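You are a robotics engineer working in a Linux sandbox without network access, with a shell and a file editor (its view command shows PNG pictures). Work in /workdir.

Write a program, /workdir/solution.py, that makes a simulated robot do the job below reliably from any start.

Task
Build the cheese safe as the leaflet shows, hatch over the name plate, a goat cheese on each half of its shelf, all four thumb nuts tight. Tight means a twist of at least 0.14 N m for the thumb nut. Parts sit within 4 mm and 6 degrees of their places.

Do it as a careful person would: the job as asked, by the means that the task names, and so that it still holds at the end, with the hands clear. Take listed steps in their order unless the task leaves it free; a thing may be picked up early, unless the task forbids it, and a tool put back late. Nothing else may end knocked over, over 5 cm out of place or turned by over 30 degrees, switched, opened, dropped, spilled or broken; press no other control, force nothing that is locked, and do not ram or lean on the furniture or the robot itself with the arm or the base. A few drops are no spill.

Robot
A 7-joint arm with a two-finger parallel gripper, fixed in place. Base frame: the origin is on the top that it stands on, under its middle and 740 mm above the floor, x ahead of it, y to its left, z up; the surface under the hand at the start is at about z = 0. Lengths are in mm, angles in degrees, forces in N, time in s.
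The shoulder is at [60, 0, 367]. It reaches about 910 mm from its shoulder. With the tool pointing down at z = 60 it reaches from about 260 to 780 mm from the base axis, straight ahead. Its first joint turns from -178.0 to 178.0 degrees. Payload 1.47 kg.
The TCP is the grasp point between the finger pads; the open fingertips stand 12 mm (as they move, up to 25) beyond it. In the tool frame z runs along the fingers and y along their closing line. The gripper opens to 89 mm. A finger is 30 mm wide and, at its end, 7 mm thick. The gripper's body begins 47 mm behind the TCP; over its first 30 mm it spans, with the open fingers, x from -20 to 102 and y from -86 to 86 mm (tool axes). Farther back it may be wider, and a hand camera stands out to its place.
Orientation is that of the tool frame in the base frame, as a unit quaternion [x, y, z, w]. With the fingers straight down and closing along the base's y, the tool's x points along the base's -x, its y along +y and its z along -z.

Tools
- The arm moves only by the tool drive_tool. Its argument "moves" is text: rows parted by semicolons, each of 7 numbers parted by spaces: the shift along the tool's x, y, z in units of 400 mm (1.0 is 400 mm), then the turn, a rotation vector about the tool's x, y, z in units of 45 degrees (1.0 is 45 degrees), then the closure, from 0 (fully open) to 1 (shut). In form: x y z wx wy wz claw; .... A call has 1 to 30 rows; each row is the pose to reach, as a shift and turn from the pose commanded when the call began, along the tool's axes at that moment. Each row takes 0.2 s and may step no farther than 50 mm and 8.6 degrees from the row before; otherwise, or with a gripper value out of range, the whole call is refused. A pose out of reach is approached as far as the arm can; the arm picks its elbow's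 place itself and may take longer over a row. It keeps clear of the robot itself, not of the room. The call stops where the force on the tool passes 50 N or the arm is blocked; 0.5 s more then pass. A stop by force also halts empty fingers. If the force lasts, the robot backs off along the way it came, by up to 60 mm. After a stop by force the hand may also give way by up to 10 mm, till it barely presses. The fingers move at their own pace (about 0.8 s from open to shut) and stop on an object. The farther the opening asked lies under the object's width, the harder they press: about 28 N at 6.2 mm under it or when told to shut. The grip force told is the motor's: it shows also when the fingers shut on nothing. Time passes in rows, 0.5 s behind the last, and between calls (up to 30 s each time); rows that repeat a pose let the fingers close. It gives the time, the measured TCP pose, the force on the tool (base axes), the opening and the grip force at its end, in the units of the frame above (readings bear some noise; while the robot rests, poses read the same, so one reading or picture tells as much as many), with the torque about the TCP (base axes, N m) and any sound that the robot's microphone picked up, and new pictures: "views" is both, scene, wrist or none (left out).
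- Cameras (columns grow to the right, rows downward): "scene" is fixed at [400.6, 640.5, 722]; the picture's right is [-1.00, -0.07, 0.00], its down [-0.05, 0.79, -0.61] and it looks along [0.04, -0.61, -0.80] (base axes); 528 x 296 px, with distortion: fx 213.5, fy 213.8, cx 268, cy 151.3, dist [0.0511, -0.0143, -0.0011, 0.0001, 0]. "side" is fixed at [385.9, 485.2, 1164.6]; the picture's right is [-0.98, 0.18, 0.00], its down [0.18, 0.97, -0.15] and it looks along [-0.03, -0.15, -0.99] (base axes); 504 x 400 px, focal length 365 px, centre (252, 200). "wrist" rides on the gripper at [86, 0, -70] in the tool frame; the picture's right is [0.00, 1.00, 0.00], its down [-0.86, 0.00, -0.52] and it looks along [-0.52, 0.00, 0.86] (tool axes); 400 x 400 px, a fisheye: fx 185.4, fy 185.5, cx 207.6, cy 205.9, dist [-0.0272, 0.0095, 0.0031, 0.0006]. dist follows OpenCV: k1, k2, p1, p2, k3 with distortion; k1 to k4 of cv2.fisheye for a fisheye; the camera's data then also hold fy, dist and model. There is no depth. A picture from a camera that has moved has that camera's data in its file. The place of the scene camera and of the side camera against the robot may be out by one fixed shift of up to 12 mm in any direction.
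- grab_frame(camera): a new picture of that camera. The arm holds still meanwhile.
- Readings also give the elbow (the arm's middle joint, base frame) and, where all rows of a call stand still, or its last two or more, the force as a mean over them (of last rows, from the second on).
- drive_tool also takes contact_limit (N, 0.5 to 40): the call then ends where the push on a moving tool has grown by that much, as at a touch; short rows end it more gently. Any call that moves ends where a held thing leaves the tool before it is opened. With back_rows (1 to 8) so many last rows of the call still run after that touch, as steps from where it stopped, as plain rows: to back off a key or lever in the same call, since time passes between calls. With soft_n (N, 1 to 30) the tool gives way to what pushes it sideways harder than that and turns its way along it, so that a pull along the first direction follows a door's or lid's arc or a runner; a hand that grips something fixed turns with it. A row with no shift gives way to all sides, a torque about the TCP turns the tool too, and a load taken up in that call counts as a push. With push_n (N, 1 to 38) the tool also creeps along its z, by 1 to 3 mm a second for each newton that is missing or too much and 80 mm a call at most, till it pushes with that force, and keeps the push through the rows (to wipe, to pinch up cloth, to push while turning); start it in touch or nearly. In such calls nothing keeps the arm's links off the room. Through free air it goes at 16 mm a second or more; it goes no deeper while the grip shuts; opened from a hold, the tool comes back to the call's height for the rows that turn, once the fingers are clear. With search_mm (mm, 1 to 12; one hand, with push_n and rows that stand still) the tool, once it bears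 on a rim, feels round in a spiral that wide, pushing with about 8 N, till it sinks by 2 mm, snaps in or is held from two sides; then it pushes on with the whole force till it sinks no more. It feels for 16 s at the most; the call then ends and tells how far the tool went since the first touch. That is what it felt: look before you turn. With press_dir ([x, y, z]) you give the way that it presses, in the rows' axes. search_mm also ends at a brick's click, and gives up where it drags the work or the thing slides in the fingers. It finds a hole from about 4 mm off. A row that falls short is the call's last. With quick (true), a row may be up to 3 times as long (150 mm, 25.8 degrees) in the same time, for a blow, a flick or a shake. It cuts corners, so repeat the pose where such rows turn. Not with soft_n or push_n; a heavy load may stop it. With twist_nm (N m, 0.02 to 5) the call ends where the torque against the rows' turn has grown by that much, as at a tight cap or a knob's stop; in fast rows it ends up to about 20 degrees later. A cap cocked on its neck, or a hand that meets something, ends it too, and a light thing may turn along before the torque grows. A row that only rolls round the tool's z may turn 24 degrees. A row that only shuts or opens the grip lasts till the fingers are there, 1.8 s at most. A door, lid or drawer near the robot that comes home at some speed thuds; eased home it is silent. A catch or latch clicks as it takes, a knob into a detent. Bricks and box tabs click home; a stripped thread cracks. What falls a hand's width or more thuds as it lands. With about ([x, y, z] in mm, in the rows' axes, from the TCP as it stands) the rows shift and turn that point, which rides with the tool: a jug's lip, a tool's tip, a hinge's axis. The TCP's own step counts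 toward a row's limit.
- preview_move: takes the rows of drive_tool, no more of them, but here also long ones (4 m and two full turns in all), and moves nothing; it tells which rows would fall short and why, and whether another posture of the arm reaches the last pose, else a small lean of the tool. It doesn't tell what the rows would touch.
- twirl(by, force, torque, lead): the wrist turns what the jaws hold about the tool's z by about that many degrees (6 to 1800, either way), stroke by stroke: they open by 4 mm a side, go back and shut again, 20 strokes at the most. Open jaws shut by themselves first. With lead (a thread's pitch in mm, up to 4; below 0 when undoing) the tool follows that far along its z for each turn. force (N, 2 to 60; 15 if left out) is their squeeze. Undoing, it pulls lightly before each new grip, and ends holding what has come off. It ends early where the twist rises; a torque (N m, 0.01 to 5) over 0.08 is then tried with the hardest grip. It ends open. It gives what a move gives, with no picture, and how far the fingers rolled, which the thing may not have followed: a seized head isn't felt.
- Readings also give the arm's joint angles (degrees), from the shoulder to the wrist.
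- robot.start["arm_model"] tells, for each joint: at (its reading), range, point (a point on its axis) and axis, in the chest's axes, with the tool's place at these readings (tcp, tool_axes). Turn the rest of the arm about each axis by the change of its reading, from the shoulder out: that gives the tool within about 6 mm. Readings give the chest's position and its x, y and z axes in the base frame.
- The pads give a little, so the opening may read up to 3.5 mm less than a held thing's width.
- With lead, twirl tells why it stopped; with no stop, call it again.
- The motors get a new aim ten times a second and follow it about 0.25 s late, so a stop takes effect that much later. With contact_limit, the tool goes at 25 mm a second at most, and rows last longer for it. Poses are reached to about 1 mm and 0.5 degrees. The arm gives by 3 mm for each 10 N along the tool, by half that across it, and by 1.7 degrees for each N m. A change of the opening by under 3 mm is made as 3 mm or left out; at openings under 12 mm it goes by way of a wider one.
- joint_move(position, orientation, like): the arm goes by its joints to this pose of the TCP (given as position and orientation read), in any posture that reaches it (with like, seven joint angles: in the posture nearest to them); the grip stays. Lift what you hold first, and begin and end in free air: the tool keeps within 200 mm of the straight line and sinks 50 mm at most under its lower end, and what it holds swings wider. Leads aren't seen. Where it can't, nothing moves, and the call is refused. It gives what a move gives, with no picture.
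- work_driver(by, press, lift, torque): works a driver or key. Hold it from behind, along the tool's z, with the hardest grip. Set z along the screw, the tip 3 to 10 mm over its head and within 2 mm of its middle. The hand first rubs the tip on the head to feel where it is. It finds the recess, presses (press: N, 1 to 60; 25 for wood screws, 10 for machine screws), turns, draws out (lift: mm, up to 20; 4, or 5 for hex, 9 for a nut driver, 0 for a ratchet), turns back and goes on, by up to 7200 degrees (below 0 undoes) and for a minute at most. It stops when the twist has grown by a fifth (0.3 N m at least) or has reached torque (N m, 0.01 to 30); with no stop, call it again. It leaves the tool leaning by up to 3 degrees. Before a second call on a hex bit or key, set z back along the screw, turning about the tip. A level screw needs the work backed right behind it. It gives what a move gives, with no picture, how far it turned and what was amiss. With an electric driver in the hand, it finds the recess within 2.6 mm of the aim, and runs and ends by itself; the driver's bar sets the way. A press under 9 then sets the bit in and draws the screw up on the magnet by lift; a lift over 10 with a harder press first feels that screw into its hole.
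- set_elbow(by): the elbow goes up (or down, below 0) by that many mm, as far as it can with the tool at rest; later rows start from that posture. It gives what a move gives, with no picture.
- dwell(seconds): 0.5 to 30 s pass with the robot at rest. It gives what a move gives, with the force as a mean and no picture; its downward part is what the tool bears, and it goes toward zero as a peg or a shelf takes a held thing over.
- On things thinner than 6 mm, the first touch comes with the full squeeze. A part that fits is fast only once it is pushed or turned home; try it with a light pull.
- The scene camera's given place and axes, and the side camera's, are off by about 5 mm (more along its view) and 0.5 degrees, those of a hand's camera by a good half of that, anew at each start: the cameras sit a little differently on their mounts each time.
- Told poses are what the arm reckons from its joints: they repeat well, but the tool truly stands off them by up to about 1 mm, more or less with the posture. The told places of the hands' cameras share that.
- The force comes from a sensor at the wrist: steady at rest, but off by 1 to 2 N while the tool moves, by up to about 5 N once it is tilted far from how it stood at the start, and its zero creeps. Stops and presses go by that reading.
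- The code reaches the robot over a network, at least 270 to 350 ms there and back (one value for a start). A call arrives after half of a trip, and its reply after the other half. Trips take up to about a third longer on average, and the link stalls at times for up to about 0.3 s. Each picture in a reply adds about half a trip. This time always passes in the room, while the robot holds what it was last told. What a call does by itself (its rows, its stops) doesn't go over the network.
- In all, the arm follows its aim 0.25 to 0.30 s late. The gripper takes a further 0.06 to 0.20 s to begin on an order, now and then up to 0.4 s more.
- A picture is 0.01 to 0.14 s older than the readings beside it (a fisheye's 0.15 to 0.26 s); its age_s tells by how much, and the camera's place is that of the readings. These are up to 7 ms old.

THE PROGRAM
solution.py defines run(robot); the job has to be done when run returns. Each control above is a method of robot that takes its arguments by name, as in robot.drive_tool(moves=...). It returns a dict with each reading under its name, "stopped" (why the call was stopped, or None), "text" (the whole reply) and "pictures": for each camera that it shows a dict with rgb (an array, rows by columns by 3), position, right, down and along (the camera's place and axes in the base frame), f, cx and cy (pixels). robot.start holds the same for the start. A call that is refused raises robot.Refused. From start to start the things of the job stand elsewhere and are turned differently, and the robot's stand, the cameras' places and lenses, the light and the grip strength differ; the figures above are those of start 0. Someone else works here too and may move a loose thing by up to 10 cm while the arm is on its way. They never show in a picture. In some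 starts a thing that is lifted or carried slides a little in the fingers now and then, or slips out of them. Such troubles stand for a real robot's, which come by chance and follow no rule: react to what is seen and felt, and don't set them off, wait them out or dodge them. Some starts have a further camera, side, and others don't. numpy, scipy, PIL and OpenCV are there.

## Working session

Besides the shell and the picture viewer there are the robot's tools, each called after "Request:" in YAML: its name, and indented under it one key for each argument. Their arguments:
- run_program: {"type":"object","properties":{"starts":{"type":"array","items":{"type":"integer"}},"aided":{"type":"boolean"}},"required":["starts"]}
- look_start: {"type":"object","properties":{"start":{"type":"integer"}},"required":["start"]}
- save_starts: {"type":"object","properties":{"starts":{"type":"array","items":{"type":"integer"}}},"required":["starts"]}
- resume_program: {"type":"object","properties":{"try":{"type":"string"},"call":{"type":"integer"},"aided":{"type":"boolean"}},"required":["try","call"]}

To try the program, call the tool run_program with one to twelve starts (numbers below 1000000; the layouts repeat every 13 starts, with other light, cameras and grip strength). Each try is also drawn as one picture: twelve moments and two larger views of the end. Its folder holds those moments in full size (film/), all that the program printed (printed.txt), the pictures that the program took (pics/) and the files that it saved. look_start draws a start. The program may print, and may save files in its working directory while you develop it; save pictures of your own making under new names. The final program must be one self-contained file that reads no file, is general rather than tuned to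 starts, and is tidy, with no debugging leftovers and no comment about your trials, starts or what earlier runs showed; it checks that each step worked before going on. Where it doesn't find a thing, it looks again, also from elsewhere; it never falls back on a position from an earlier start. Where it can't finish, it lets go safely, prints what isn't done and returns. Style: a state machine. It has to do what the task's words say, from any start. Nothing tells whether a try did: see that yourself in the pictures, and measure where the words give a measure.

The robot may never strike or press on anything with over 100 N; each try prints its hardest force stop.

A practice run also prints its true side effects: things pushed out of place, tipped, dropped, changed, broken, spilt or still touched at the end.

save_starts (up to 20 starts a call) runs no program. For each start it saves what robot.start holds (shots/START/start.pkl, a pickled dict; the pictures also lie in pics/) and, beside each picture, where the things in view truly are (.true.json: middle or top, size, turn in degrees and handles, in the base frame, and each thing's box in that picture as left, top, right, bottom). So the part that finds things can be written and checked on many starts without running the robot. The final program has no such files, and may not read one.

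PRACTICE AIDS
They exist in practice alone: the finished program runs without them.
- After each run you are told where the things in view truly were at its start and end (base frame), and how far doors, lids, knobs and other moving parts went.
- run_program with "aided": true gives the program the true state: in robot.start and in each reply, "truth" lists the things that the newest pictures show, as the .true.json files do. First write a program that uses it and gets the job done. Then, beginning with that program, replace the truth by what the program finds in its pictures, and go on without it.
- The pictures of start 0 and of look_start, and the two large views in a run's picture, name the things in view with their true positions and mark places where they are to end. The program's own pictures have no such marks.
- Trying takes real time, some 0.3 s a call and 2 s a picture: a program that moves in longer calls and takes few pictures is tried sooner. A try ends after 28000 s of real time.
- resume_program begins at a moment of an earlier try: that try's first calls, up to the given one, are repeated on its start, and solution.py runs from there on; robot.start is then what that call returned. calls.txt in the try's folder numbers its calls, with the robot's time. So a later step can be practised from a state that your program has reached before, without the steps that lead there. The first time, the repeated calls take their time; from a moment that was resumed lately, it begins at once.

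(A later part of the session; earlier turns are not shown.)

```bash
cd /workdir; ls; wc -l src/*.py
```

```text
dev
pics
runs
shots
solution.py
src
start0
v
   109 src/a_head.py
   143 src/b_shape.py
   160 src/c_parts.py
   345 src/d_vision.py
   172 src/e_find.py
   117 src/f_arm.py
   277 src/g_plan.py
   151 src/h_robot.py
   149 src/i_room.py
    69 src/j_seat.py
   485 src/k_build.py
  2177 total
```

```bash
cd /workdir; cat src/a_head.py src/b_shape.py src/c_parts.py
```

```text
"""Builds the cheese safe of the leaflet.

A state machine (class Builder) works through the leaflet's steps. Parts are found and measured by fitting edge
models to pictures of the wrist camera, moves are planned against those models, and joints are made by touch.
Lengths are in mm, angles in degrees, forces in N; a pose is a 4 x 4 matrix.
"""
import copy
import enum
import functools
import itertools
import math
from collections import Counter, namedtuple

import cv2
import numpy as np
from scipy import ndimage
from scipy.spatial import cKDTree
from scipy.spatial.transform import Rotation

X, Y, Z = np.eye(3)
LEVEL = np.eye(4)


class Trouble(Exception):
    """A step did not work as planned."""


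# ---------------------------------------------------------------- poses

def unit(v):
    v = np.asarray(v, float)
    return v / np.maximum(np.linalg.norm(v, axis=-1, keepdims=True), 1e-12)


def pose(rot=None, at=(0, 0, 0)):
    T = LEVEL.copy()
    if rot is not None:
        T[:3, :3] = rot
    T[:3, 3] = at
    return T


def shift(x=0.0, y=0.0, z=0.0):
    return pose(None, (x, y, z))


def turn(axis, degrees):
    return pose(Rotation.from_rotvec(np.asarray(axis, float) * math.radians(degrees)).as_matrix())


def flat(x, y, yaw, z=0.0):
    return shift(x, y, z) @ turn(Z, yaw)


def inverse(T):
    return np.linalg.inv(T)


def apply(T, points):
    return np.asarray(points, float) @ T[:3, :3].T + T[:3, 3]


def twist(v):
    """The pose for a shift v[:3] and a rotation vector v[3:] in radians."""
    return pose(Rotation.from_rotvec(v[3:]).as_matrix(), v[:3])


def untwist(T):
    return np.r_[T[:3, 3], Rotation.from_matrix(T[:3, :3]).as_rotvec()]


def apart(A, B):
    """Distance and angle between two poses."""
    v = untwist(inverse(A) @ B)
    return np.linalg.norm(v[:3]), math.degrees(np.linalg.norm(v[3:]))


def blend(A, B, share):
    return A @ twist(untwist(inverse(A) @ B) * share)


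def bearing(v):
    return math.degrees(math.atan2(v[1], v[0]))


def angle(a, b):
    return math.degrees(math.acos(np.clip(unit(a) @ unit(b), -1, 1)))


def wrap(degrees, period=360.0):
    return (degrees + period / 2) % period - period / 2


def levelled(T):
    """The pose turned about its origin, the short way, until its z axis points straight up."""
    axis = np.cross(T[:3, 2], Z)
    return pose(turn(unit(axis), angle(T[:3, 2], Z))[:3, :3] @ T[:3, :3], T[:3, 3])


def about(pivot, T):
    """The motion T, carried out about a pivot instead of the origin."""
    return shift(*pivot) @ T @ shift(*-np.asarray(pivot, float))


def downward(at, yaw, lean=0.0):
    """A tool pose with the fingers down, the camera on the side `yaw`, the fingertips swung to that side by `lean`."""
    return flat(at[0], at[1], yaw, at[2]) @ turn(X, 180) @ turn(Y, lean)


# ---------------------------------------------------------------- models of the things

class Shape:
    """Solids (boxes and cylinders along z) with points on the edges that a picture shows of them.

    A shape with a tint is found by its outline alone, as a patch that stands out in that image of a view."""

    def __init__(self, name, step, tint=None):
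        self.name, self.step, self.tint = name, step, tint
        self.boxes = np.zeros((0, 2, 3))
        self.cylinders = np.zeros((0, 5))
        self.points, self.tangents = np.zeros((0, 3)), np.zeros((0, 3))
        self.limbs, self.spans, self.ids = np.zeros(0), np.zeros(0), np.zeros(0, int)
        self.telling = np.zeros(0, bool)  # the edge points that other things are least likely to mimic
        self.mirrors = [LEVEL]  # the motions that leave the thing looking the same
        self.colour, self.painted, self.unpainted = None, np.zeros((0, 3)), np.zeros((0, 3))

    def box(self, x0, x1, y0, y1, z0, z1):
        self.boxes = np.concatenate([self.boxes, np.sort([[[x0, y0, z0], [x1, y1, z1]]], axis=1)])

    def cylinder(self, x, y, radius, z0, z1):
        self.cylinders = np.vstack([self.cylinders, [x, y, radius, z0, z1]])

    def _add(self, points, tangents, span, limb=0.0):
        n = len(points)
        self.ids = np.r_[self.ids, np.full(n, self.ids.max(initial=-1) + 1)]
        self.points, self.telling = np.vstack([self.points, points]), np.r_[self.telling, np.ones(n, bool)]
        self.tangents = np.vstack([self.tangents, np.broadcast_to(tangents, (n, 3))])
        self.limbs, self.spans = np.r_[self.limbs, np.full(n, limb)], np.r_[self.spans, np.full(n, span)]

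    def line(self, a, b, step=None, limb=0.0):
        a, b = np.array(a, float), np.array(b, float)
        length = np.linalg.norm(b - a)
        n = max(1, int(length / (step or self.step) + 0.37))
        self._add(a + np.outer((np.arange(n) + 0.5) / n, b - a), unit(b - a), length / n, limb)

    def loop(self, corners, z, step=None):
        for a, b in zip(corners, corners[1:] + corners[:1]):
            self.line((*a, z), (*b, z), step)

    def prism(self, corners, z0, z1, step=None):
        self.loop(corners, z0, step)
        self.loop(corners, z1, step)
        for corner in corners:
            self.line((*corner, z0), (*corner, z1), step)

    def ring(self, x, y, radius, z, n):
        a = np.arange(n) * 2 * np.pi / n
        self._add(np.c_[x + radius * np.cos(a), y + radius * np.sin(a), np.full(n, z)],
                  np.c_[-np.sin(a), np.cos(a), np.zeros(n)], 2 * np.pi * radius / n)

    def sides(self, x, y, radius, z0, z1, step=None):
        """The two outlines of a cylinder, which move with the point of view."""
        for side in (1, -1):
            self.line((x, y, z0), (x, y, z1), step, side * radius)

    def paint(self, colour, inside, outside=()):
        """Points that show the thing's colour, and points beside it that do not."""
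        self.colour, self.painted, self.unpainted = colour, np.reshape(inside, (-1, 3)), np.reshape(outside, (-1, 3))

    def edges(self, eye):
        """The edge points as seen from `eye`."""
        if not self.limbs.any():
            return self.points
        across = unit(np.cross(self.tangents, eye - self.points))
        return self.points + across * self.limbs[:, None]

    def hides(self, eye, points, slack=0.25):
        """Which of the points have a solid between them and `eye`."""
        ray = points - eye
        ray = np.where(np.abs(ray) < 1e-9, 1e-9, ray)
        end = (1 - 0.6 / np.linalg.norm(ray, axis=1))[:, None]
        hidden = np.zeros(len(points), bool)
        if len(self.boxes):
            t0 = (self.boxes[:, 0] + slack - eye) / ray[:, None]
            t1 = (self.boxes[:, 1] - slack - eye) / ray[:, None]
            enter, leave = np.minimum(t0, t1).max(2), np.maximum(t0, t1).min(2)
            hidden |= ((enter < leave) & (enter < end) & (leave > 0)).any(1)
        if len(self.cylinders):
            c = self.cylinders
            offset = eye[:2] - c[:, :2]
            a, b = (ray[:, :2] ** 2).sum(1)[:, None], ray[:, :2] @ offset.T
            gap = b * b - a * ((offset ** 2).sum(1) - (c[:, 2] - slack) ** 2)
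            root = np.sqrt(np.maximum(gap, 0))
            t0, t1 = (c[:, 3] + slack - eye[2]) / ray[:, 2:], (c[:, 4] - slack - eye[2]) / ray[:, 2:]
            enter = np.maximum((-b - root) / a, np.minimum(t0, t1))
            leave = np.minimum((-b + root) / a, np.maximum(t0, t1))
            hidden |= ((gap > 0) & (enter < leave) & (enter < end) & (leave > 0)).any(1)
        return hidden

    def inner_side(self, eye, points, tangents):
        """For edge points on the outline, the side (1 or -1) on which the solids lie; 0 for other points."""
        ray = points - eye
        across = unit(np.cross(tangents, ray)) * 1.3
        return self.hides(eye, eye + 2 * (ray + across)).astype(int) - self.hides(eye, eye + 2 * (ray - across))

    def distance(self, points):
        """Signed distance from the points to the solids."""
        return self.clearance(np.reshape(points, (-1, 3)).T).reshape(np.shape(points)[:-1])

    def clearance(self, columns):
        """The same for points given as columns."""
        def joined(a, b):
            return np.sqrt(np.maximum(a, 0) ** 2 + np.maximum(b, 0) ** 2) + np.minimum(np.maximum(a, b), 0)
        x, y, z = np.abs(columns[:, None] - self.centres) - self.halves
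        return joined(joined(x, y) - self.rounding, z).min(0)

    def finish(self):
        c = self.cylinders
        cores = np.concatenate([self.boxes, c[:, [[0, 1, 3], [0, 1, 4]]]]).astype(np.float32)
        self.centres, self.halves = cores.mean(1).T[..., None], (cores[:, 1] - cores[:, 0]).T[..., None] / 2
        self.rounding = np.r_[np.zeros(len(self.boxes)), c[:, 2]].astype(np.float32)[:, None]
        self.low = np.vstack([self.boxes[:, 0], np.c_[c[:, :2] - c[:, 2:3], c[:, 3]]]).min(0)
        self.high = np.vstack([self.boxes[:, 1], np.c_[c[:, :2] + c[:, 2:3], c[:, 4]]]).max(0)
        self.middle, self.radius = (self.low + self.high) / 2, np.linalg.norm(self.high - self.low) / 2
        self.skin = self._skin()
        return self

    def _skin(self, step=9):
        """Points spread over the solids' surface."""
        def spread(a, b):
            return np.linspace(a, b, math.ceil((b - a) / step) + 1)
        points = [list(itertools.product(*map(spread, lo, hi))) for lo, hi in self.boxes]
        points += [oval(r, r, z, math.ceil(r)) + (x, y, 0) for x, y, r, z0, z1 in self.cylinders for z in spread(z0, z1)]
        points = np.vstack(points)
        points = points[self.distance(points) > -0.1]
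        order = np.argsort(-np.linalg.norm(points - self.middle, axis=1))
        return points[order][np.unique(np.round(points[order] / (0.8 * step)), axis=0, return_index=True)[1]]


def rectangle(x0, x1, y0, y1):
    return [(x0, y0), (x1, y0), (x1, y1), (x0, y1)]


def oval(x, y, z, n=12):
    a = np.arange(n) * 2 * np.pi / n
    return np.c_[x * np.cos(a), y * np.sin(a), np.full(n, z)]


def border(x, y, z):
    return [(a * x, b * y, z) for a in (-1, -0.5, 0, 0.5, 1) for b in (-1, -0.5, 0, 0.5, 1) if max(abs(a), abs(b)) == 1]


ROD_X, ROD_Y, ROD_TOP = 90.0, 62.0, 184.0
SOCKET_FLOOR, DECK = 20.0, 25.0
POST_HEIGHT, SCREEN_HEIGHT, HATCH_HEIGHT, SHELF_PLATE, ROOF_PLATE = 145.0, 66.0, 174.0, 8.0, 10.0
NUT_HEIGHT, NUT_RADIUS = 28.0, 9.5
LONG, SHORT, THICK = 78.6, 50.6, 3.9
SLOT_FLOOR, RACK_TOP, TRAY_TOP = 6.0, 28.0, 20.0
RACK_SLOTS, TRAY_SOCKETS = np.arange(-120.0, 121, 40), (-96.0, -32.0, 32.0, 96.0)
CORNERS = ((-1, -1), (1, -1), (1, 1), (-1, 1))


def base_shape():
    s, half = Shape('base', 6), 15.8
    s.box(-114, 114, -86, 86, 4, SOCKET_FLOOR)
    s.box(half - ROD_X, ROD_X - half, -86, 86, 4, DECK)
    s.box(-114, 114, half - ROD_Y, ROD_Y - half, 4, DECK)
    s.prism(rectangle(-114, 114, -86, 86), 4, DECK)
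    for side in (1, -1):
        s.box(side * 114, side * (ROD_X + half), -86, 86, 4, DECK)
        s.box(-114, 114, side * 86, side * (ROD_Y + half), 4, DECK)
    for a, b in CORNERS:
        x, y = a * ROD_X, b * ROD_Y
        s.loop(rectangle(x - half, x + half, y - half, y + half), DECK)
        s.loop(rectangle(x - half, x + half, y - half, y + half), SOCKET_FLOOR)
        s.cylinder(x, y, 2.75, SOCKET_FLOOR, ROD_TOP)
        s.sides(x, y, 2.75, 40, 160, 12)
        s.sides(x, y, 2.75, 172, 182, 3)
    s.paint('slate', border(107, 79, DECK), border(126, 98, DECK))
    return s.finish()


def post_shape():
    """The grooves are in the faces toward +x and +y."""
    s, h, w, d = Shape('post', 4), 15.0, 4.6, 10.5
    s.box(-h, d, -h, d, 0, POST_HEIGHT)
    for corner in ((-h, h, -h, -w), (-h, -w, -h, h), (w, h, w, h)):
        s.box(*corner, 0, POST_HEIGHT)
    outline = [(-h, -h), (h, -h), (h, -w), (d, -w), (d, w), (h, w), (h, h), (w, h), (w, d), (-w, d), (-w, h), (-h, h)]
    for z in (0, POST_HEIGHT):
        s.loop(outline, z)
        s.ring(0, 0, 5.15, z, 12)
    for corner in outline:
        s.line((*corner, 0), (*corner, POST_HEIGHT), 10)
    s.mirrors.append(about((0, 0, POST_HEIGHT / 2), turn(unit(X + Y), 180)))
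    s.telling = np.abs(s.tangents[:, 2]) < 0.5
    return s.finish()


def panel_shape(name, half, height):
    s = Shape(name, 5)
    s.box(-half, half, -THICK, THICK, 0, height)
    for a, b in CORNERS:
        s.line((a * half, b * THICK, 0), (a * half, b * THICK, height))
        s.line((-half, a * THICK, max(b, 0) * height), (half, a * THICK, max(b, 0) * height))
        s.line((a * half, -2.7, max(b, 0) * height), (a * half, 2.7, max(b, 0) * height), 1.3)
    s.mirrors.append(turn(Z, 180))
    return s.finish()


def shelf_shape():
    s, x, y, back, front = Shape('shelf', 6), 74.4, 46.4, 66.0, -57.0
    s.box(-94, 94, -y, y, 0, SHELF_PLATE)
    s.box(-x, x, front, back, 0, SHELF_PLATE)
    s.prism([(-x, front), (x, front), (x, -y), (94, -y), (94, y), (x, y), (x, back), (-x, back), (-x, y), (-94, y),
             (-94, -y), (-x, -y)], 0, SHELF_PLATE)
    s.box(-5.6, 5.6, -40, 40, 0, 33)
    s.prism(rectangle(-5.6, 5.6, -40, 40), SHELF_PLATE, 33)
    return s.finish()


def roof_shape():
    s, x, y, ear, notch = Shape('roof', 6), 109.3, 81.2, 80.4, -57.0
    s.box(-x, x, notch, y, 0, ROOF_PLATE)
    for side in (1, -1):
        s.box(side * ear, side * x, -y, y, 0, ROOF_PLATE)
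    for a, b in CORNERS:
        s.ring(a * ROD_X, b * ROD_Y, 3.6, ROOF_PLATE, 10)
    s.prism([(-x, -y), (-ear, -y), (-ear, notch), (ear, notch), (ear, -y), (x, -y), (x, y), (-x, y)], 0, ROOF_PLATE)
    s.box(-38.5, 38.5, -6.6, 6.6, 31.5, 43)
    s.prism(rectangle(-38.5, 38.5, -6.6, 6.6), 31.5, 43)
    s.paint('green', border(100, 50, ROOF_PLATE))
    return s.finish()


def nut_shape():
    s, neck, rim = Shape('nut', 2.5, 'brassy'), 11.5, NUT_HEIGHT - 1
    for radius, z0, z1 in ((7.8, 0, neck + 1), (NUT_RADIUS, neck, rim), (NUT_RADIUS - 1, neck, NUT_HEIGHT)):
        s.cylinder(0, 0, radius, z0, z1)
    s.sides(0, 0, 7.8, 0, neck)
    s.sides(0, 0, NUT_RADIUS, neck, rim)
    for radius, z in ((7.8, 0), (NUT_RADIUS, neck), (NUT_RADIUS, rim), (NUT_RADIUS - 1, NUT_HEIGHT)):
        s.ring(0, 0, radius, z, 16)
    s.mirrors = [turn(Z, a) for a in range(0, 360, 30)]
    return s.finish()


def cheese_shape():
    s = Shape('cheese', 4, 'pale')
    s.cylinder(0, 0, 25, 5, 25)
    s.cylinder(0, 0, 21, 0, 30)
    s.sides(0, 0, 25, 5, 25)
    for radius, z in ((21, 30), (25, 25), (25, 5)):
        s.ring(0, 0, radius, z, 28)
    s.mirrors = [turn(Z, a) for a in range(0, 360, 30)]
    return s.finish()


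def block_shape(name, x, y, height, step=8, colour='wood'):
    s = Shape(name, step)
    s.paint(colour, border(x - 8, y - 8, height))
    s.box(-x, x, -y, y, 0, height)
    s.prism(rectangle(-x, x, -y, y), 0, height)
    return s.finish()


def tray_shape():
    s, half = Shape('tray', 5), 15.7
    s.box(-122, 122, -27, 27, 0, SLOT_FLOOR)
    s.prism(rectangle(-122, 122, -27, 27), 0, TRAY_TOP)
    for side in (1, -1):
        s.box(-122, 122, side * half, side * 27, 0, TRAY_TOP)
    for x in TRAY_SOCKETS:
        s.loop(rectangle(x - half, x + half, -half, half), TRAY_TOP)
    walls = [-122] + [x + side * half for x in TRAY_SOCKETS for side in (-1, 1)] + [122]
    for x0, x1 in zip(walls[::2], walls[1::2]):
        s.box(x0, x1, -27, 27, 0, TRAY_TOP)
    return s.finish()


def rack_shape(filled):
    """The block whose slots hold the panels across its x axis, with or without their top edges."""
    s = block_shape('rack', 138, 92, RACK_TOP)
    for x, panel in zip(RACK_SLOTS, RACKED if filled else ()):
        s.loop(rectangle(x - THICK, x + THICK, panel.low[0], panel.high[0]), SLOT_FLOOR + panel.high[2], 8)
    return s


def leaflet_shape():
    """A card that faces -y, with the prop behind it; it stands as LEANING_BACK has it."""
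    s, x, top = Shape('leaflet', 15), 211.0, 302.0
    s.box(-x, x, 0.5, 6, 0, top)
    s.box(-170, 170, 6, 170, 0, 200)
    corners = [(-x, 0, 0), (x, 0, 0), (x, 0, top), (-x, 0, top)]
    for a, b in zip(corners, corners[1:] + corners[:1]):
        s.line(a, b)
    s.paint('paper', [(u, 0, z) for z in (12, 150, 290) for u in np.linspace(12 - x, x - 12, 7)],
            [(u, 0, z) for z in (12, 150, 290) for u in (-x - 15, x + 15)]
            + [(u, y, z) for y, z in ((-18, -16), (0, 330)) for u in (-150, 0, 150)])
    return s.finish()


BASE, POST, SHELF, ROOF, NUT, CHEESE = base_shape(), post_shape(), shelf_shape(), roof_shape(), nut_shape(), cheese_shape()
LONG_SCREEN, SHORT_SCREEN = panel_shape('long screen', LONG, SCREEN_HEIGHT), panel_shape('short screen', SHORT, SCREEN_HEIGHT)
HATCH = panel_shape('hatch', LONG, HATCH_HEIGHT)
RACKED = [SHORT_SCREEN] * 4 + [LONG_SCREEN] * 2 + [HATCH]
PLAIN_POST = block_shape('post', 15, 15, POST_HEIGHT, 5)
TRAY, BOARD, LEAFLET = tray_shape(), block_shape('board', 75, 31, 8, colour='board'), leaflet_shape()
RACK, FULL_RACK = rack_shape(False), rack_shape(True)
LEANING_BACK = shift(z=5.4) @ turn(X, -30)
```

```bash
cd /workdir; cat src/f_arm.py src/g_plan.py
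```

```text
# ---------------------------------------------------------------- the arm's kinematics and bulk

class Kinematics:
    """The arm's chain of joints. Postures are rows of seven angles."""

    def __init__(self, start):
        model, axes, origin = start['arm_model'], np.array(start['chest axes'], float), np.array(start['chest position'], float)
        self.zero = np.array(model['at'], float)
        self.low, self.high = np.array(model['range'], float).T
        self.low[3] = 21  # the elbow is straight at 23
        self.points, self.axes = np.array(model['point']) @ axes + origin, unit(np.array(model['axis']) @ axes)
        self.tool = pose(Rotation.from_matrix((np.array(model['tool_axes']) @ axes).T).as_matrix(), np.array(model['tcp']) @ axes + origin)
        self.cross = np.cross(np.eye(3), self.axes[:, None])
        self.shoulder = self.points[1]

    def chain(self, postures):
        """For each posture the tool's pose, and a point and the axis of each joint."""
        angles = np.radians(np.atleast_2d(postures) - self.zero)[:, :, None, None]
        turns = np.eye(3) + np.sin(angles) * self.cross + (1 - np.cos(angles)) * (self.cross @ self.cross)
        n = len(angles)
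        R, t, points, axes = np.tile(np.eye(3), (n, 1, 1)), np.zeros((n, 3)), [], []
        for i in range(7):
            points.append(R @ self.points[i] + t)
            axes.append(R @ self.axes[i])
            R = R @ turns[:, i]
            t = points[-1] - R @ self.points[i]
        tools = np.tile(np.eye(4), (n, 1, 1))
        tools[:, :3, :3], tools[:, :3, 3] = R, t
        return tools @ self.tool, np.stack(points, 1), np.stack(axes, 1)

    def solve(self, targets, seeds, rounds=32, tidy=True):
        """Postures that reach the targets, from the seeds on, and whether they do so well inside the joints' ranges."""
        q = np.array(np.atleast_2d(seeds), float)
        targets, swivel = np.broadcast_to(targets, (len(q), 4, 4)), q[:, 2].copy()
        for left in range(rounds, -1, -1):
            tools, points, axes = self.chain(q)
            error = np.c_[(targets - tools)[:, :3, 3] / 300,
                          Rotation.from_matrix(targets[:, :3, :3] @ tools[:, :3, :3].transpose(0, 2, 1)).as_rotvec()]
            if not left or (not tidy and np.abs(error).max() < 2e-4):
                break
            J = np.concatenate([np.cross(axes, tools[:, None, :3, 3] - points) / 300, axes], 2)
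            back = J @ np.linalg.inv(J.transpose(0, 2, 1) @ J + 1e-4 * np.eye(6))
            step = (back @ error[..., None])[..., 0]
            if tidy and left > 6:
                wish = np.radians(np.clip(self.low + 20 - q, 0, None) - np.clip(q - self.high + 20, 0, None))
                wish[:, 2] += 0.15 * np.radians(swivel - q[:, 2])
                step += wish - (back @ (wish[:, None] @ J).transpose(0, 2, 1))[..., 0]
            q = np.clip(q + np.degrees(step * np.minimum(1, 0.4 / (np.abs(step).max(1, keepdims=True) + 1e-9))), self.low, self.high)
        return q, (np.abs(error).max(1) < 2e-3) & (np.minimum(q - self.low, self.high - q).min(1) > 6)

    def postures(self, target):
        """Postures with the elbow up that reach the target, the plainest first."""
        wrist = target[:3, 3] - 240 * target[:3, 2] - self.shoulder
        seeds = [[bearing(wrist) - swivel / 2, 10, swivel, 100, roll, 70, spin]
                 for swivel in (0, -50, 50) for roll in (0, -80, 80) for spin in (-120, 0, 120)]
        if np.linalg.norm((target[:3, 3] - self.shoulder)[:2]) < 260:  # so near, the wrist may have to turn over
            seeds += [[bearing(wrist) - side * 25, -20, side * 20, 155, -side * 160, -45, spin] for side in (1, -1) for spin in (-120, 0, 120)]
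        options, good = self.solve(target, seeds)
        kept = []
        for option in sorted(options[good & (np.abs(options[:, 2]) < 80)], key=self.strain):
            if all(np.abs(option - other).max() > 25 for other in kept):
                kept.append(option)
        return kept

    def strain(self, q):
        """How awkward a posture is: twisted, near a joint's end or with the wrist straight."""
        room = np.minimum(q - self.low, self.high - q)
        return abs(q[2]) / 40 + abs(q[4]) / 120 + np.clip(1 - room / 25, 0, None).sum() + max(0, 1 - abs(q[5]) / 25)

    def balls(self, postures):
        """Centres of balls that cover the shoulder, upper arm, forearm and wrist (radii: ARM_RADII), and the tool's poses."""
        tools, points, axes = self.chain(postures)
        shoulder, upper, elbow, wrist, flange = (points[:, i] for i in (1, 2, 3, 5, 6))
        centres = [shoulder + axes[:, 1] * aside for aside in (-48, 0, 48)]
        centres += [shoulder + (upper - shoulder) * share for share in (0.25, 0.5, 0.8)] + [elbow]
        centres += [wrist - axes[:, 4] * back for back in (290, 240, 190)]
        centres += [wrist - axes[:, 4] * back + axes[:, 5] * aside for back, aside in FOREARM]
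        centres += [flange - axes[:, 6] * back for back in (20, 60, 100)]
        return np.stack(centres, 1), tools


SHOULDER, REACH = (60, 0, 367), 880.0
FOREARM = ((140, 0), (95, 25), (95, -25), (50, 35), (50, -35), (0, 40), (0, -40))
ARM_RADII = np.array([56, 58, 56, 64, 62, 62, 76, 55, 52, 52, 55, 48, 48, 48, 48, 50, 50, 48, 48, 52], float)


@functools.cache
def hand_shape(opening):
    s, half, tip = Shape('hand', 9), opening / 2, fingertip(opening)
    s.box(-26, 27, -52, 52, -75, -47)
    s.box(-35, 35, -52, 52, -160, -75)
    s.box(-55, -30, -18, 18, -120, -85)
    s.box(35, 82, -8, 8, -125, -90)
    s.box(70, 113, -16, 16, -105, -60)
    for side in (1, -1):
        for inner, outer, back, front in ((half, half + 7.5, tip - 10, tip), (half, half + 14.5, tip - 44, tip - 8),
                                          (half / 2, half + 21, -60, tip - 40), (20, 53 + 0.4 * opening, -80, -31 - 0.25 * opening)):
            s.box(-15.5, 15.5, side * inner, side * outer, back, front)
    s.finish()
    s.corners = np.array([corner for box in s.boxes for corner in itertools.product(*box.T)])
    return s


def stand_shape():
    """The robot's plate, foot and the pole behind it."""
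    s = Shape('stand', 9)
    s.box(-135, 140, -130, 210, 70, 100)
    s.cylinder(60, 0, 66, 100, 125)
    s.cylinder(60, 0, 58, 100, 300)
    s.cylinder(-100, 170, 46, 100, 115)
    s.cylinder(-100, 170, 27, 100, 700)
    return s.finish()


STAND = Thing(stand_shape(), np.eye(4))


# ---------------------------------------------------------------- planning

FAR = 60.0         # room beyond this is not measured
LEAST_ROOM = 2.5   # round the hand on straight moves
ARM_ROOM = 12.0    # round the arm on straight moves
SWING_ROOM = 28.0  # round everything on swings
CRUISE = 205.0     # the height at which straight moves end and swings begin, where the arm can reach it
BACK_OFF = 40.0    # how far the open hand stands behind a grasp
SWEEP = np.array([750, 750, 500, 600, 350, 350, 150])  # the farthest that anything moves for a radian of each joint

# the tool's pose in a thing's frame, the width that the jaws close on, their opening on the way there, and its drawbacks
Grasp = namedtuple('Grasp', 'shape tool width opening cost')
# tool poses from a grasp out into free air, with the posture at the last of them
Way = namedtuple('Way', 'tools posture cost')
# the ways to a thing's place with the open hand and with the thing
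Access = namedtuple('Access', 'grasp place empty loaded cost')
# taking a thing and putting it down at a goal
Plan = namedtuple('Plan', 'pick put goal cost')


def load_at(tool, grasp):
    return Thing(grasp.shape, tool @ inverse(grasp.tool))


class Obstacles:
    """A cloud of points on the things that a move has to keep clear of."""

    def __init__(self, things):
        points = np.vstack([thing.skin for thing in (STAND, *things)])
        self.tree, self.columns = cKDTree(points), np.ascontiguousarray(points.T, np.float32)
        self.accesses = {}

    def room(self, thing):
        shape, back = thing.shape, inverse(thing.pose).astype(np.float32)
        local = back[:3, :3] @ self.columns + back[:3, 3:]
        x, y, z = np.abs(local - shape.middle[:, None].astype(np.float32)) < (shape.high - shape.middle + FAR)[:, None].astype(np.float32)
        return float(shape.clearance(local.compress(x & y & z, 1)).min(initial=FAR))

    def hand_room(self, tool, opening):
        return min(self.room(hand_at(tool, opening)), lowest(tool, opening))

    def arm_room(self, balls, tool, opening, grasp=None):
        """Room round the arm, and between its upper part and the hand or its load."""
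        room = (np.minimum(self.tree.query(balls[4:])[0], balls[4:, 2]) - ARM_RADII[4:]).min()
        upper, radii = balls[:7], ARM_RADII[:7]
        room = min(room, (np.linalg.norm(balls[-10:, None] - upper[:4], axis=2) - ARM_RADII[-10:, None] - radii[:4]).min())
        for part in [hand_at(tool, opening)] + ([load_at(tool, grasp)] if grasp else []):
            room = min(room, (part.distance(upper) - radii).min())
        return room


def hand_at(tool, opening):
    return Thing(hand_shape(round(opening)), tool)


def lowest(tool, opening, grasp=None):
    """The height of the lowest point of the hand and its load."""
    height = apply(tool, hand_shape(round(opening)).corners)[:, 2].min()
    return min(height, load_at(tool, grasp).skin[:, 2].min()) if grasp else height


class Planner:
    def __init__(self, kinematics):
        self.arm = kinematics

    def access(self, grasp, place, things):
        """Plans taking a thing from a pose or putting it there; None if the hand or the arm has no room for that."""
        key = (grasp.opening, grasp.tool.tobytes(), place.tobytes())
        if key not in things.accesses:
            things.accesses[key] = self._access(grasp, place, things)
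        return things.accesses[key]

    def _access(self, grasp, place, things):
        tool, thing = place @ grasp.tool, Thing(grasp.shape, place)
        if tool[2, 2] > 0.1 or things.hand_room(tool, grasp.opening) < LEAST_ROOM:
            return None
        backs = [[shift(*direction * BACK_OFF * i / 3) @ tool for i in range(4)]
                 for direction in (-tool[:3, 2], Z)[:1 + (tool[2, 2] > -0.95)]]
        backs = [back for back in backs if all(things.hand_room(T, grasp.opening) > LEAST_ROOM
                                               and hand_at(T, grasp.opening).distance(thing.skin).min() > 1.5 for T in back)]
        lift = backs and self._lift(tool, grasp, things)
        postures = (q for q in (self.arm.postures(tool) if lift else ())
                    if things.arm_room(self.arm.balls(q)[0][0], tool, grasp.opening) > ARM_ROOM)
        for posture in itertools.islice(postures, 5):
            loaded = self.leave(posture, lift, things, grasp.width, grasp)
            for back in backs if loaded else ():
                empty = self.leave(posture, back, things, grasp.opening, left=thing)
                if empty:
                    return Access(grasp, place, empty, loaded, self.arm.strain(posture) + max(empty.cost, loaded.cost))
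        return None

    @staticmethod
    def _lift(tool, grasp, things):
        """Tool poses straight up until the load is free of what it sits in; None if something is over it."""
        tools, allowed = [tool], min(things.room(load_at(tool, grasp)), 3) - 2
        while len(tools) < 12:
            tools.append(shift(z=20) @ tools[-1])
            room = things.room(load_at(tools[-1], grasp))
            if room < allowed or things.hand_room(tools[-1], grasp.width) < LEAST_ROOM:
                return None
            if room > 8:
                return tools
        return None

    def leave(self, posture, first, things, opening, grasp=None, left=None):
        """A way that begins with the given tool poses and goes on into free air, past the thing that was `left`."""
        outward = unit((first[-1][:3, 3] - SHOULDER) * (1, 1, 0))
        for detour, direction in enumerate((Z, Z + 0.6 * outward, Z - 0.6 * outward, -first[-1][:3, 2], Z + 1.5 * outward)):
            tools = first + [shift(*unit(direction) * 20 * i) @ first[-1] for i in range(1, 15)]
            postures, good = self.arm.solve(np.array(tools), np.tile(posture, (len(tools), 1)), 25, tidy=False)
            good[1:] &= np.abs(np.diff(postures, axis=0)).max(1) < 15
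            way, tightest, arm_tightest = None, FAR, FAR
            for i, (tool, balls) in enumerate(zip(tools, self.arm.balls(postures)[0])):
                room = things.hand_room(tool, opening)
                if i >= len(first) - 1:
                    room = min(room, things.room(load_at(tool, grasp)) if grasp else FAR,
                               hand_at(tool, opening).distance(left.skin).min() if left else FAR)
                tightest, arm_tightest = min(tightest, room), min(arm_tightest, things.arm_room(balls, tool, opening, grasp))
                if not good[i] or tightest < LEAST_ROOM or arm_tightest < ARM_ROOM:
                    break
                if i >= len(first) - 1 and room > 0.6 * SWING_ROOM:
                    short = max(0, CRUISE - lowest(tool, opening, grasp)) + 3 * max(0, SWING_ROOM + 4 - room)
                    cost = 0.3 * detour + short / 100 + 3 * max(0, 1 - tightest / 8) + 2 * max(0, 1 - arm_tightest / 35)
                    way = Way(tools[:i + 1], postures[i], cost)
                    if not short:
                        break
            if way or i < len(first):
                return way
        return None

    def room(self, posture, things, opening, grasp=None, floor=0.0):
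        """The least room round the arm, the hand and its load, with nothing allowed below `floor`."""
        (balls,), (tool,) = self.arm.balls(posture)
        return min(things.hand_room(tool, opening), things.arm_room(balls, tool, opening, grasp) + 8,
                   things.room(load_at(tool, grasp)) if grasp else FAR, lowest(tool, opening, grasp) - floor)

    def swing(self, start, goal, things, opening, grasp=None):
        """Postures from one to the other, between which the joints may turn evenly (two random trees that meet)."""
        floor = min(lowest(tool, opening, grasp) for tool in self.arm.chain([start, goal])[0]) - 2 * SWING_ROOM
        room = functools.partial(self.room, things=things, opening=opening, grasp=grasp, floor=max(floor, 0))
        ends = [(q, room(q) - 3) for q in (start, goal)]

        def length(a, b):
            return np.abs(np.radians(b - a)) @ SWEEP + 1

        def advance(a, b):
            """The farthest posture on the way from a to b that is reached freely."""
            gone, last = 0, a
            while gone < length(a, b):
                q = a + (b - a) * gone / length(a, b)
                spare = room(q) - min(SWING_ROOM, *(free + 0.06 * length(q, end) for end, free in ends))
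                if spare < 0:
                    return last
                gone, last = gone + spare + 15, q
            return b

        trees, random = ([[start]], [[goal]]), np.random.default_rng(0)
        for attempt in range(700):
            own, other = trees if attempt % 2 == 0 else trees[::-1]
            spread = np.array([12, 10, 10, 12, 12, 15, 25]) * min(0.5 + attempt / 25, 3)
            aim = own[0][0] + (other[0][0] - own[0][0]) * random.uniform() ** 2 + random.normal((0, -10, 0, 0, 0, 0, 0), spread)
            aim = np.clip(aim, self.arm.low + 8, self.arm.high - 8) if attempt else start
            path = min(own, key=lambda path: length(path[-1], aim))
            own.append(path + [advance(path[-1], aim)])
            joint = own[-1][-1]
            path = min(other, key=lambda path: length(path[-1], joint))
            other.append(path + [advance(path[-1], joint)])
            if other[-1][-1] is joint:
                path, short = trees[0][-1] + trees[1][-1][-2::-1], [start]
                while len(path) > 1:
                    path = path[next((i for i in range(len(path) - 1, 1, -1) if advance(path[0], path[i]) is path[i]), 1):]
                    short.append(path[0])
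                return short
        raise Trouble('no free way for the arm')

    def viewpoint(self, target, things, opening, posture, least_height, eyes=(), grasp=None):
        """A posture near the given one in which the camera sees the target from close by, and from aside of `eyes`."""
        tiers = itertools.product((0, 20, -20, 40, -40, 60), (0, 50, 100, 170))
        for lean, farther in sorted(tiers, key=lambda tier: abs(tier[0]) * 2 + tier[1]):
            back = min(max(110, (least_height - target[2]) / math.cos(math.radians(lean))), 260) + farther
            tools = [downward(target, yaw, lean) @ shift(z=-back) for yaw in range(0, 360, 30)]
            tools = [tool for tool in tools if things.hand_room(tool, opening) > SWING_ROOM and lowest(tool, opening, grasp) > least_height - 40
                     and all(angle(apply(tool, CAMERA[:3, 3]) - target, eye - target) > 24 for eye in eyes)]
            options = [q for tool in tools for q in self.arm.postures(tool)[:2]]
            options.sort(key=lambda q: self.arm.strain(q) + np.abs(np.radians(q - posture)) @ SWEEP / 500)
            for option in options:
                if self.room(option, things, opening, grasp) > SWING_ROOM - 4:
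                    return option
        return None

    def carry(self, thing, grasps, goals, things, patience, useful=lambda goal: True):
        """The best plan that takes the thing with one of the grasps and puts it at one of the useful goals."""
        best = None
        for grasp in sorted(grasps, key=lambda grasp: grasp.cost):
            if best and grasp.cost > best.cost - patience:
                break
            pick = (any(things.hand_room(goal.place @ grasp.tool, grasp.opening) > LEAST_ROOM for goal in goals)
                    and self.access(grasp, thing.pose, things))
            for goal in goals if pick else ():
                if best and grasp.cost + pick.cost > best.cost - patience:
                    break
                put = self.access(grasp, goal.place, things)
                if put and (not best or grasp.cost + pick.cost + put.cost < best.cost) and useful(goal):
                    best = Plan(pick, put, goal, grasp.cost + pick.cost + put.cost)
        return best


# ---------------------------------------------------------------- grasps

def grasps_from_above(shape, spots, yaws, leans, width, opening, cost=lambda tool: 0.0):
    tools = [(downward(spot, yaw, lean), lean) for spot in spots for yaw in yaws for lean in leans]
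    return [Grasp(shape, tool, width, opening, abs(lean) / 15 + cost(tool)) for tool, lean in tools]


def by_tips(x, z, yaw, lean, width):
    """The tool pose with the fingertips over (x, 0), their lowest corner at the height z."""
    return downward((x, 0, z + 15.5 * abs(math.sin(math.radians(lean)))), yaw, lean) @ shift(z=-fingertip(width))


@functools.cache
def fitting_grasps(shape):
    """The grasps with which a part can be put in its place."""
    if shape is POST:
        return grasps_from_above(POST, [(0, 0, 135)], range(0, 360, 90), range(-50, 51, 10), 30, 48)
    if shape is NUT:
        return grasps_from_above(NUT, [(0, 0, 41)], range(0, 360, 30), [0], 20, 36)
    if shape is CHEESE:
        return [Grasp(CHEESE, by_tips(0, z, yaw, lean, 50), 50, opening, abs(lean) / 15 + z / 8 + (opening < 60))
                for z, opening in ((6, 64), (11, 58)) for yaw in range(0, 360, 30) for lean in (0, 12, -12, 25, -25)]
    if shape is SHELF:
        return grasps_from_above(SHELF, [(0, y, 38) for y in (-20, 0, 20)], (90, -90), range(-50, 51, 10), 12, 28,
                                 lambda tool: abs(tool[1, 3]) / 30)
    if shape is ROOF:
        return grasps_from_above(ROOF, [(0, 0, 45)], (0, 180), range(-40, 41, 10), 14, 32)
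    half, top, grasps = shape.high[0], shape.high[2], []
    for x, up, lean in itertools.product(range(-20, int(0.55 * half), 10), (5, 10), range(-24, 31, 6)):
        tool = downward((x, 0, top + up), 0, lean)
        cost = abs(lean) / 20 + abs(x) / 35 + (up - 5) / 6 + (apply(tool, CAMERA[:3, 3])[0] < half + 12)
        grasps += [Grasp(shape, mirror @ tool, 8, 22, cost) for mirror in shape.mirrors]
    return grasps


def moving_grasps(thing):
    """The grasps with which a thing can be taken as it rests, to be put down elsewhere or in another attitude."""
    shape, leans = thing.shape, (0, 20, -20, 35, -35, 45, -45, 55, -55, 70, -70)
    if shape is SHELF:
        return fitting_grasps(SHELF) + [Grasp(SHELF, flat(0, 0, yaw) @ by_tips(-lean / 12, SHELF_PLATE + 2.5, 0, lean, 80), 80, 89, 1 + abs(lean) / 15)
                                        for yaw in (0, 180) for lean in range(-44, 45, 4)]
    if shape in (LONG_SCREEN, SHORT_SCREEN):
        half, top = shape.high[0], shape.high[2]
        return fitting_grasps(shape) + [
            Grasp(shape, downward((side * (half + out), 0, top - 4), yaw, side * lean * (1 if yaw else -1)), 8, 20, abs(lean - 42) / 20)
            for side in (1, -1) for yaw in (0, 180) for lean, out in ((30, 5), (37, -1), (45, -4), (55, -4), (65, -4))]
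    if shape not in (POST, NUT):
        return fitting_grasps(shape)
    if shape is POST and upright(thing):
        return grasps_from_above(POST, [(0, 0, 130)], range(0, 360, 90), leans, 30, 48)
    width = 2 * shape.high[0]
    if upright(thing):
        frame, spots = flat(*thing.middle[:2], 0, thing.middle[2]), [(0, 0, yaw, width, 16) for yaw in range(0, 360, 30)]
    else:
        axis = thing.pose[:3, 2]
        faces = [side * thing.pose[:3, i] for side in (1, -1) for i in (0, 1)] if shape is POST else [unit(Z - axis[2] * axis)]
        up = max(faces, key=lambda normal: normal[2])
        frame = pose(np.c_[axis, np.cross(up, axis), up], thing.middle)
        if shape is POST:
            spots = [(x, z, yaw, width, spare) for x in (-50, -25, 0, 25, 50) for yaw in (0, 180) for z, spare in ((-10, 16), (-10, 7), (10.8, 12))]
        else:
            spots = [(x, -6.8, yaw, width, 14) for x in (-1, 2) for yaw in (0, 180)] + [(0, -6.8, yaw, NUT_HEIGHT, 14) for yaw in (90, -90)]
    grasps = []
    for (x, z, yaw, across, spare), lean in itertools.product(spots, leans):
        tool = inverse(thing.pose) @ frame @ by_tips(x, z, yaw, lean, across)
        if z <= 0 or not lean:
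            grasps.append(Grasp(shape, tool, across, across + spare, abs(lean) / 60 + (across > width) + (spare < 10) + 3 * (z > 0)))
    return grasps
```

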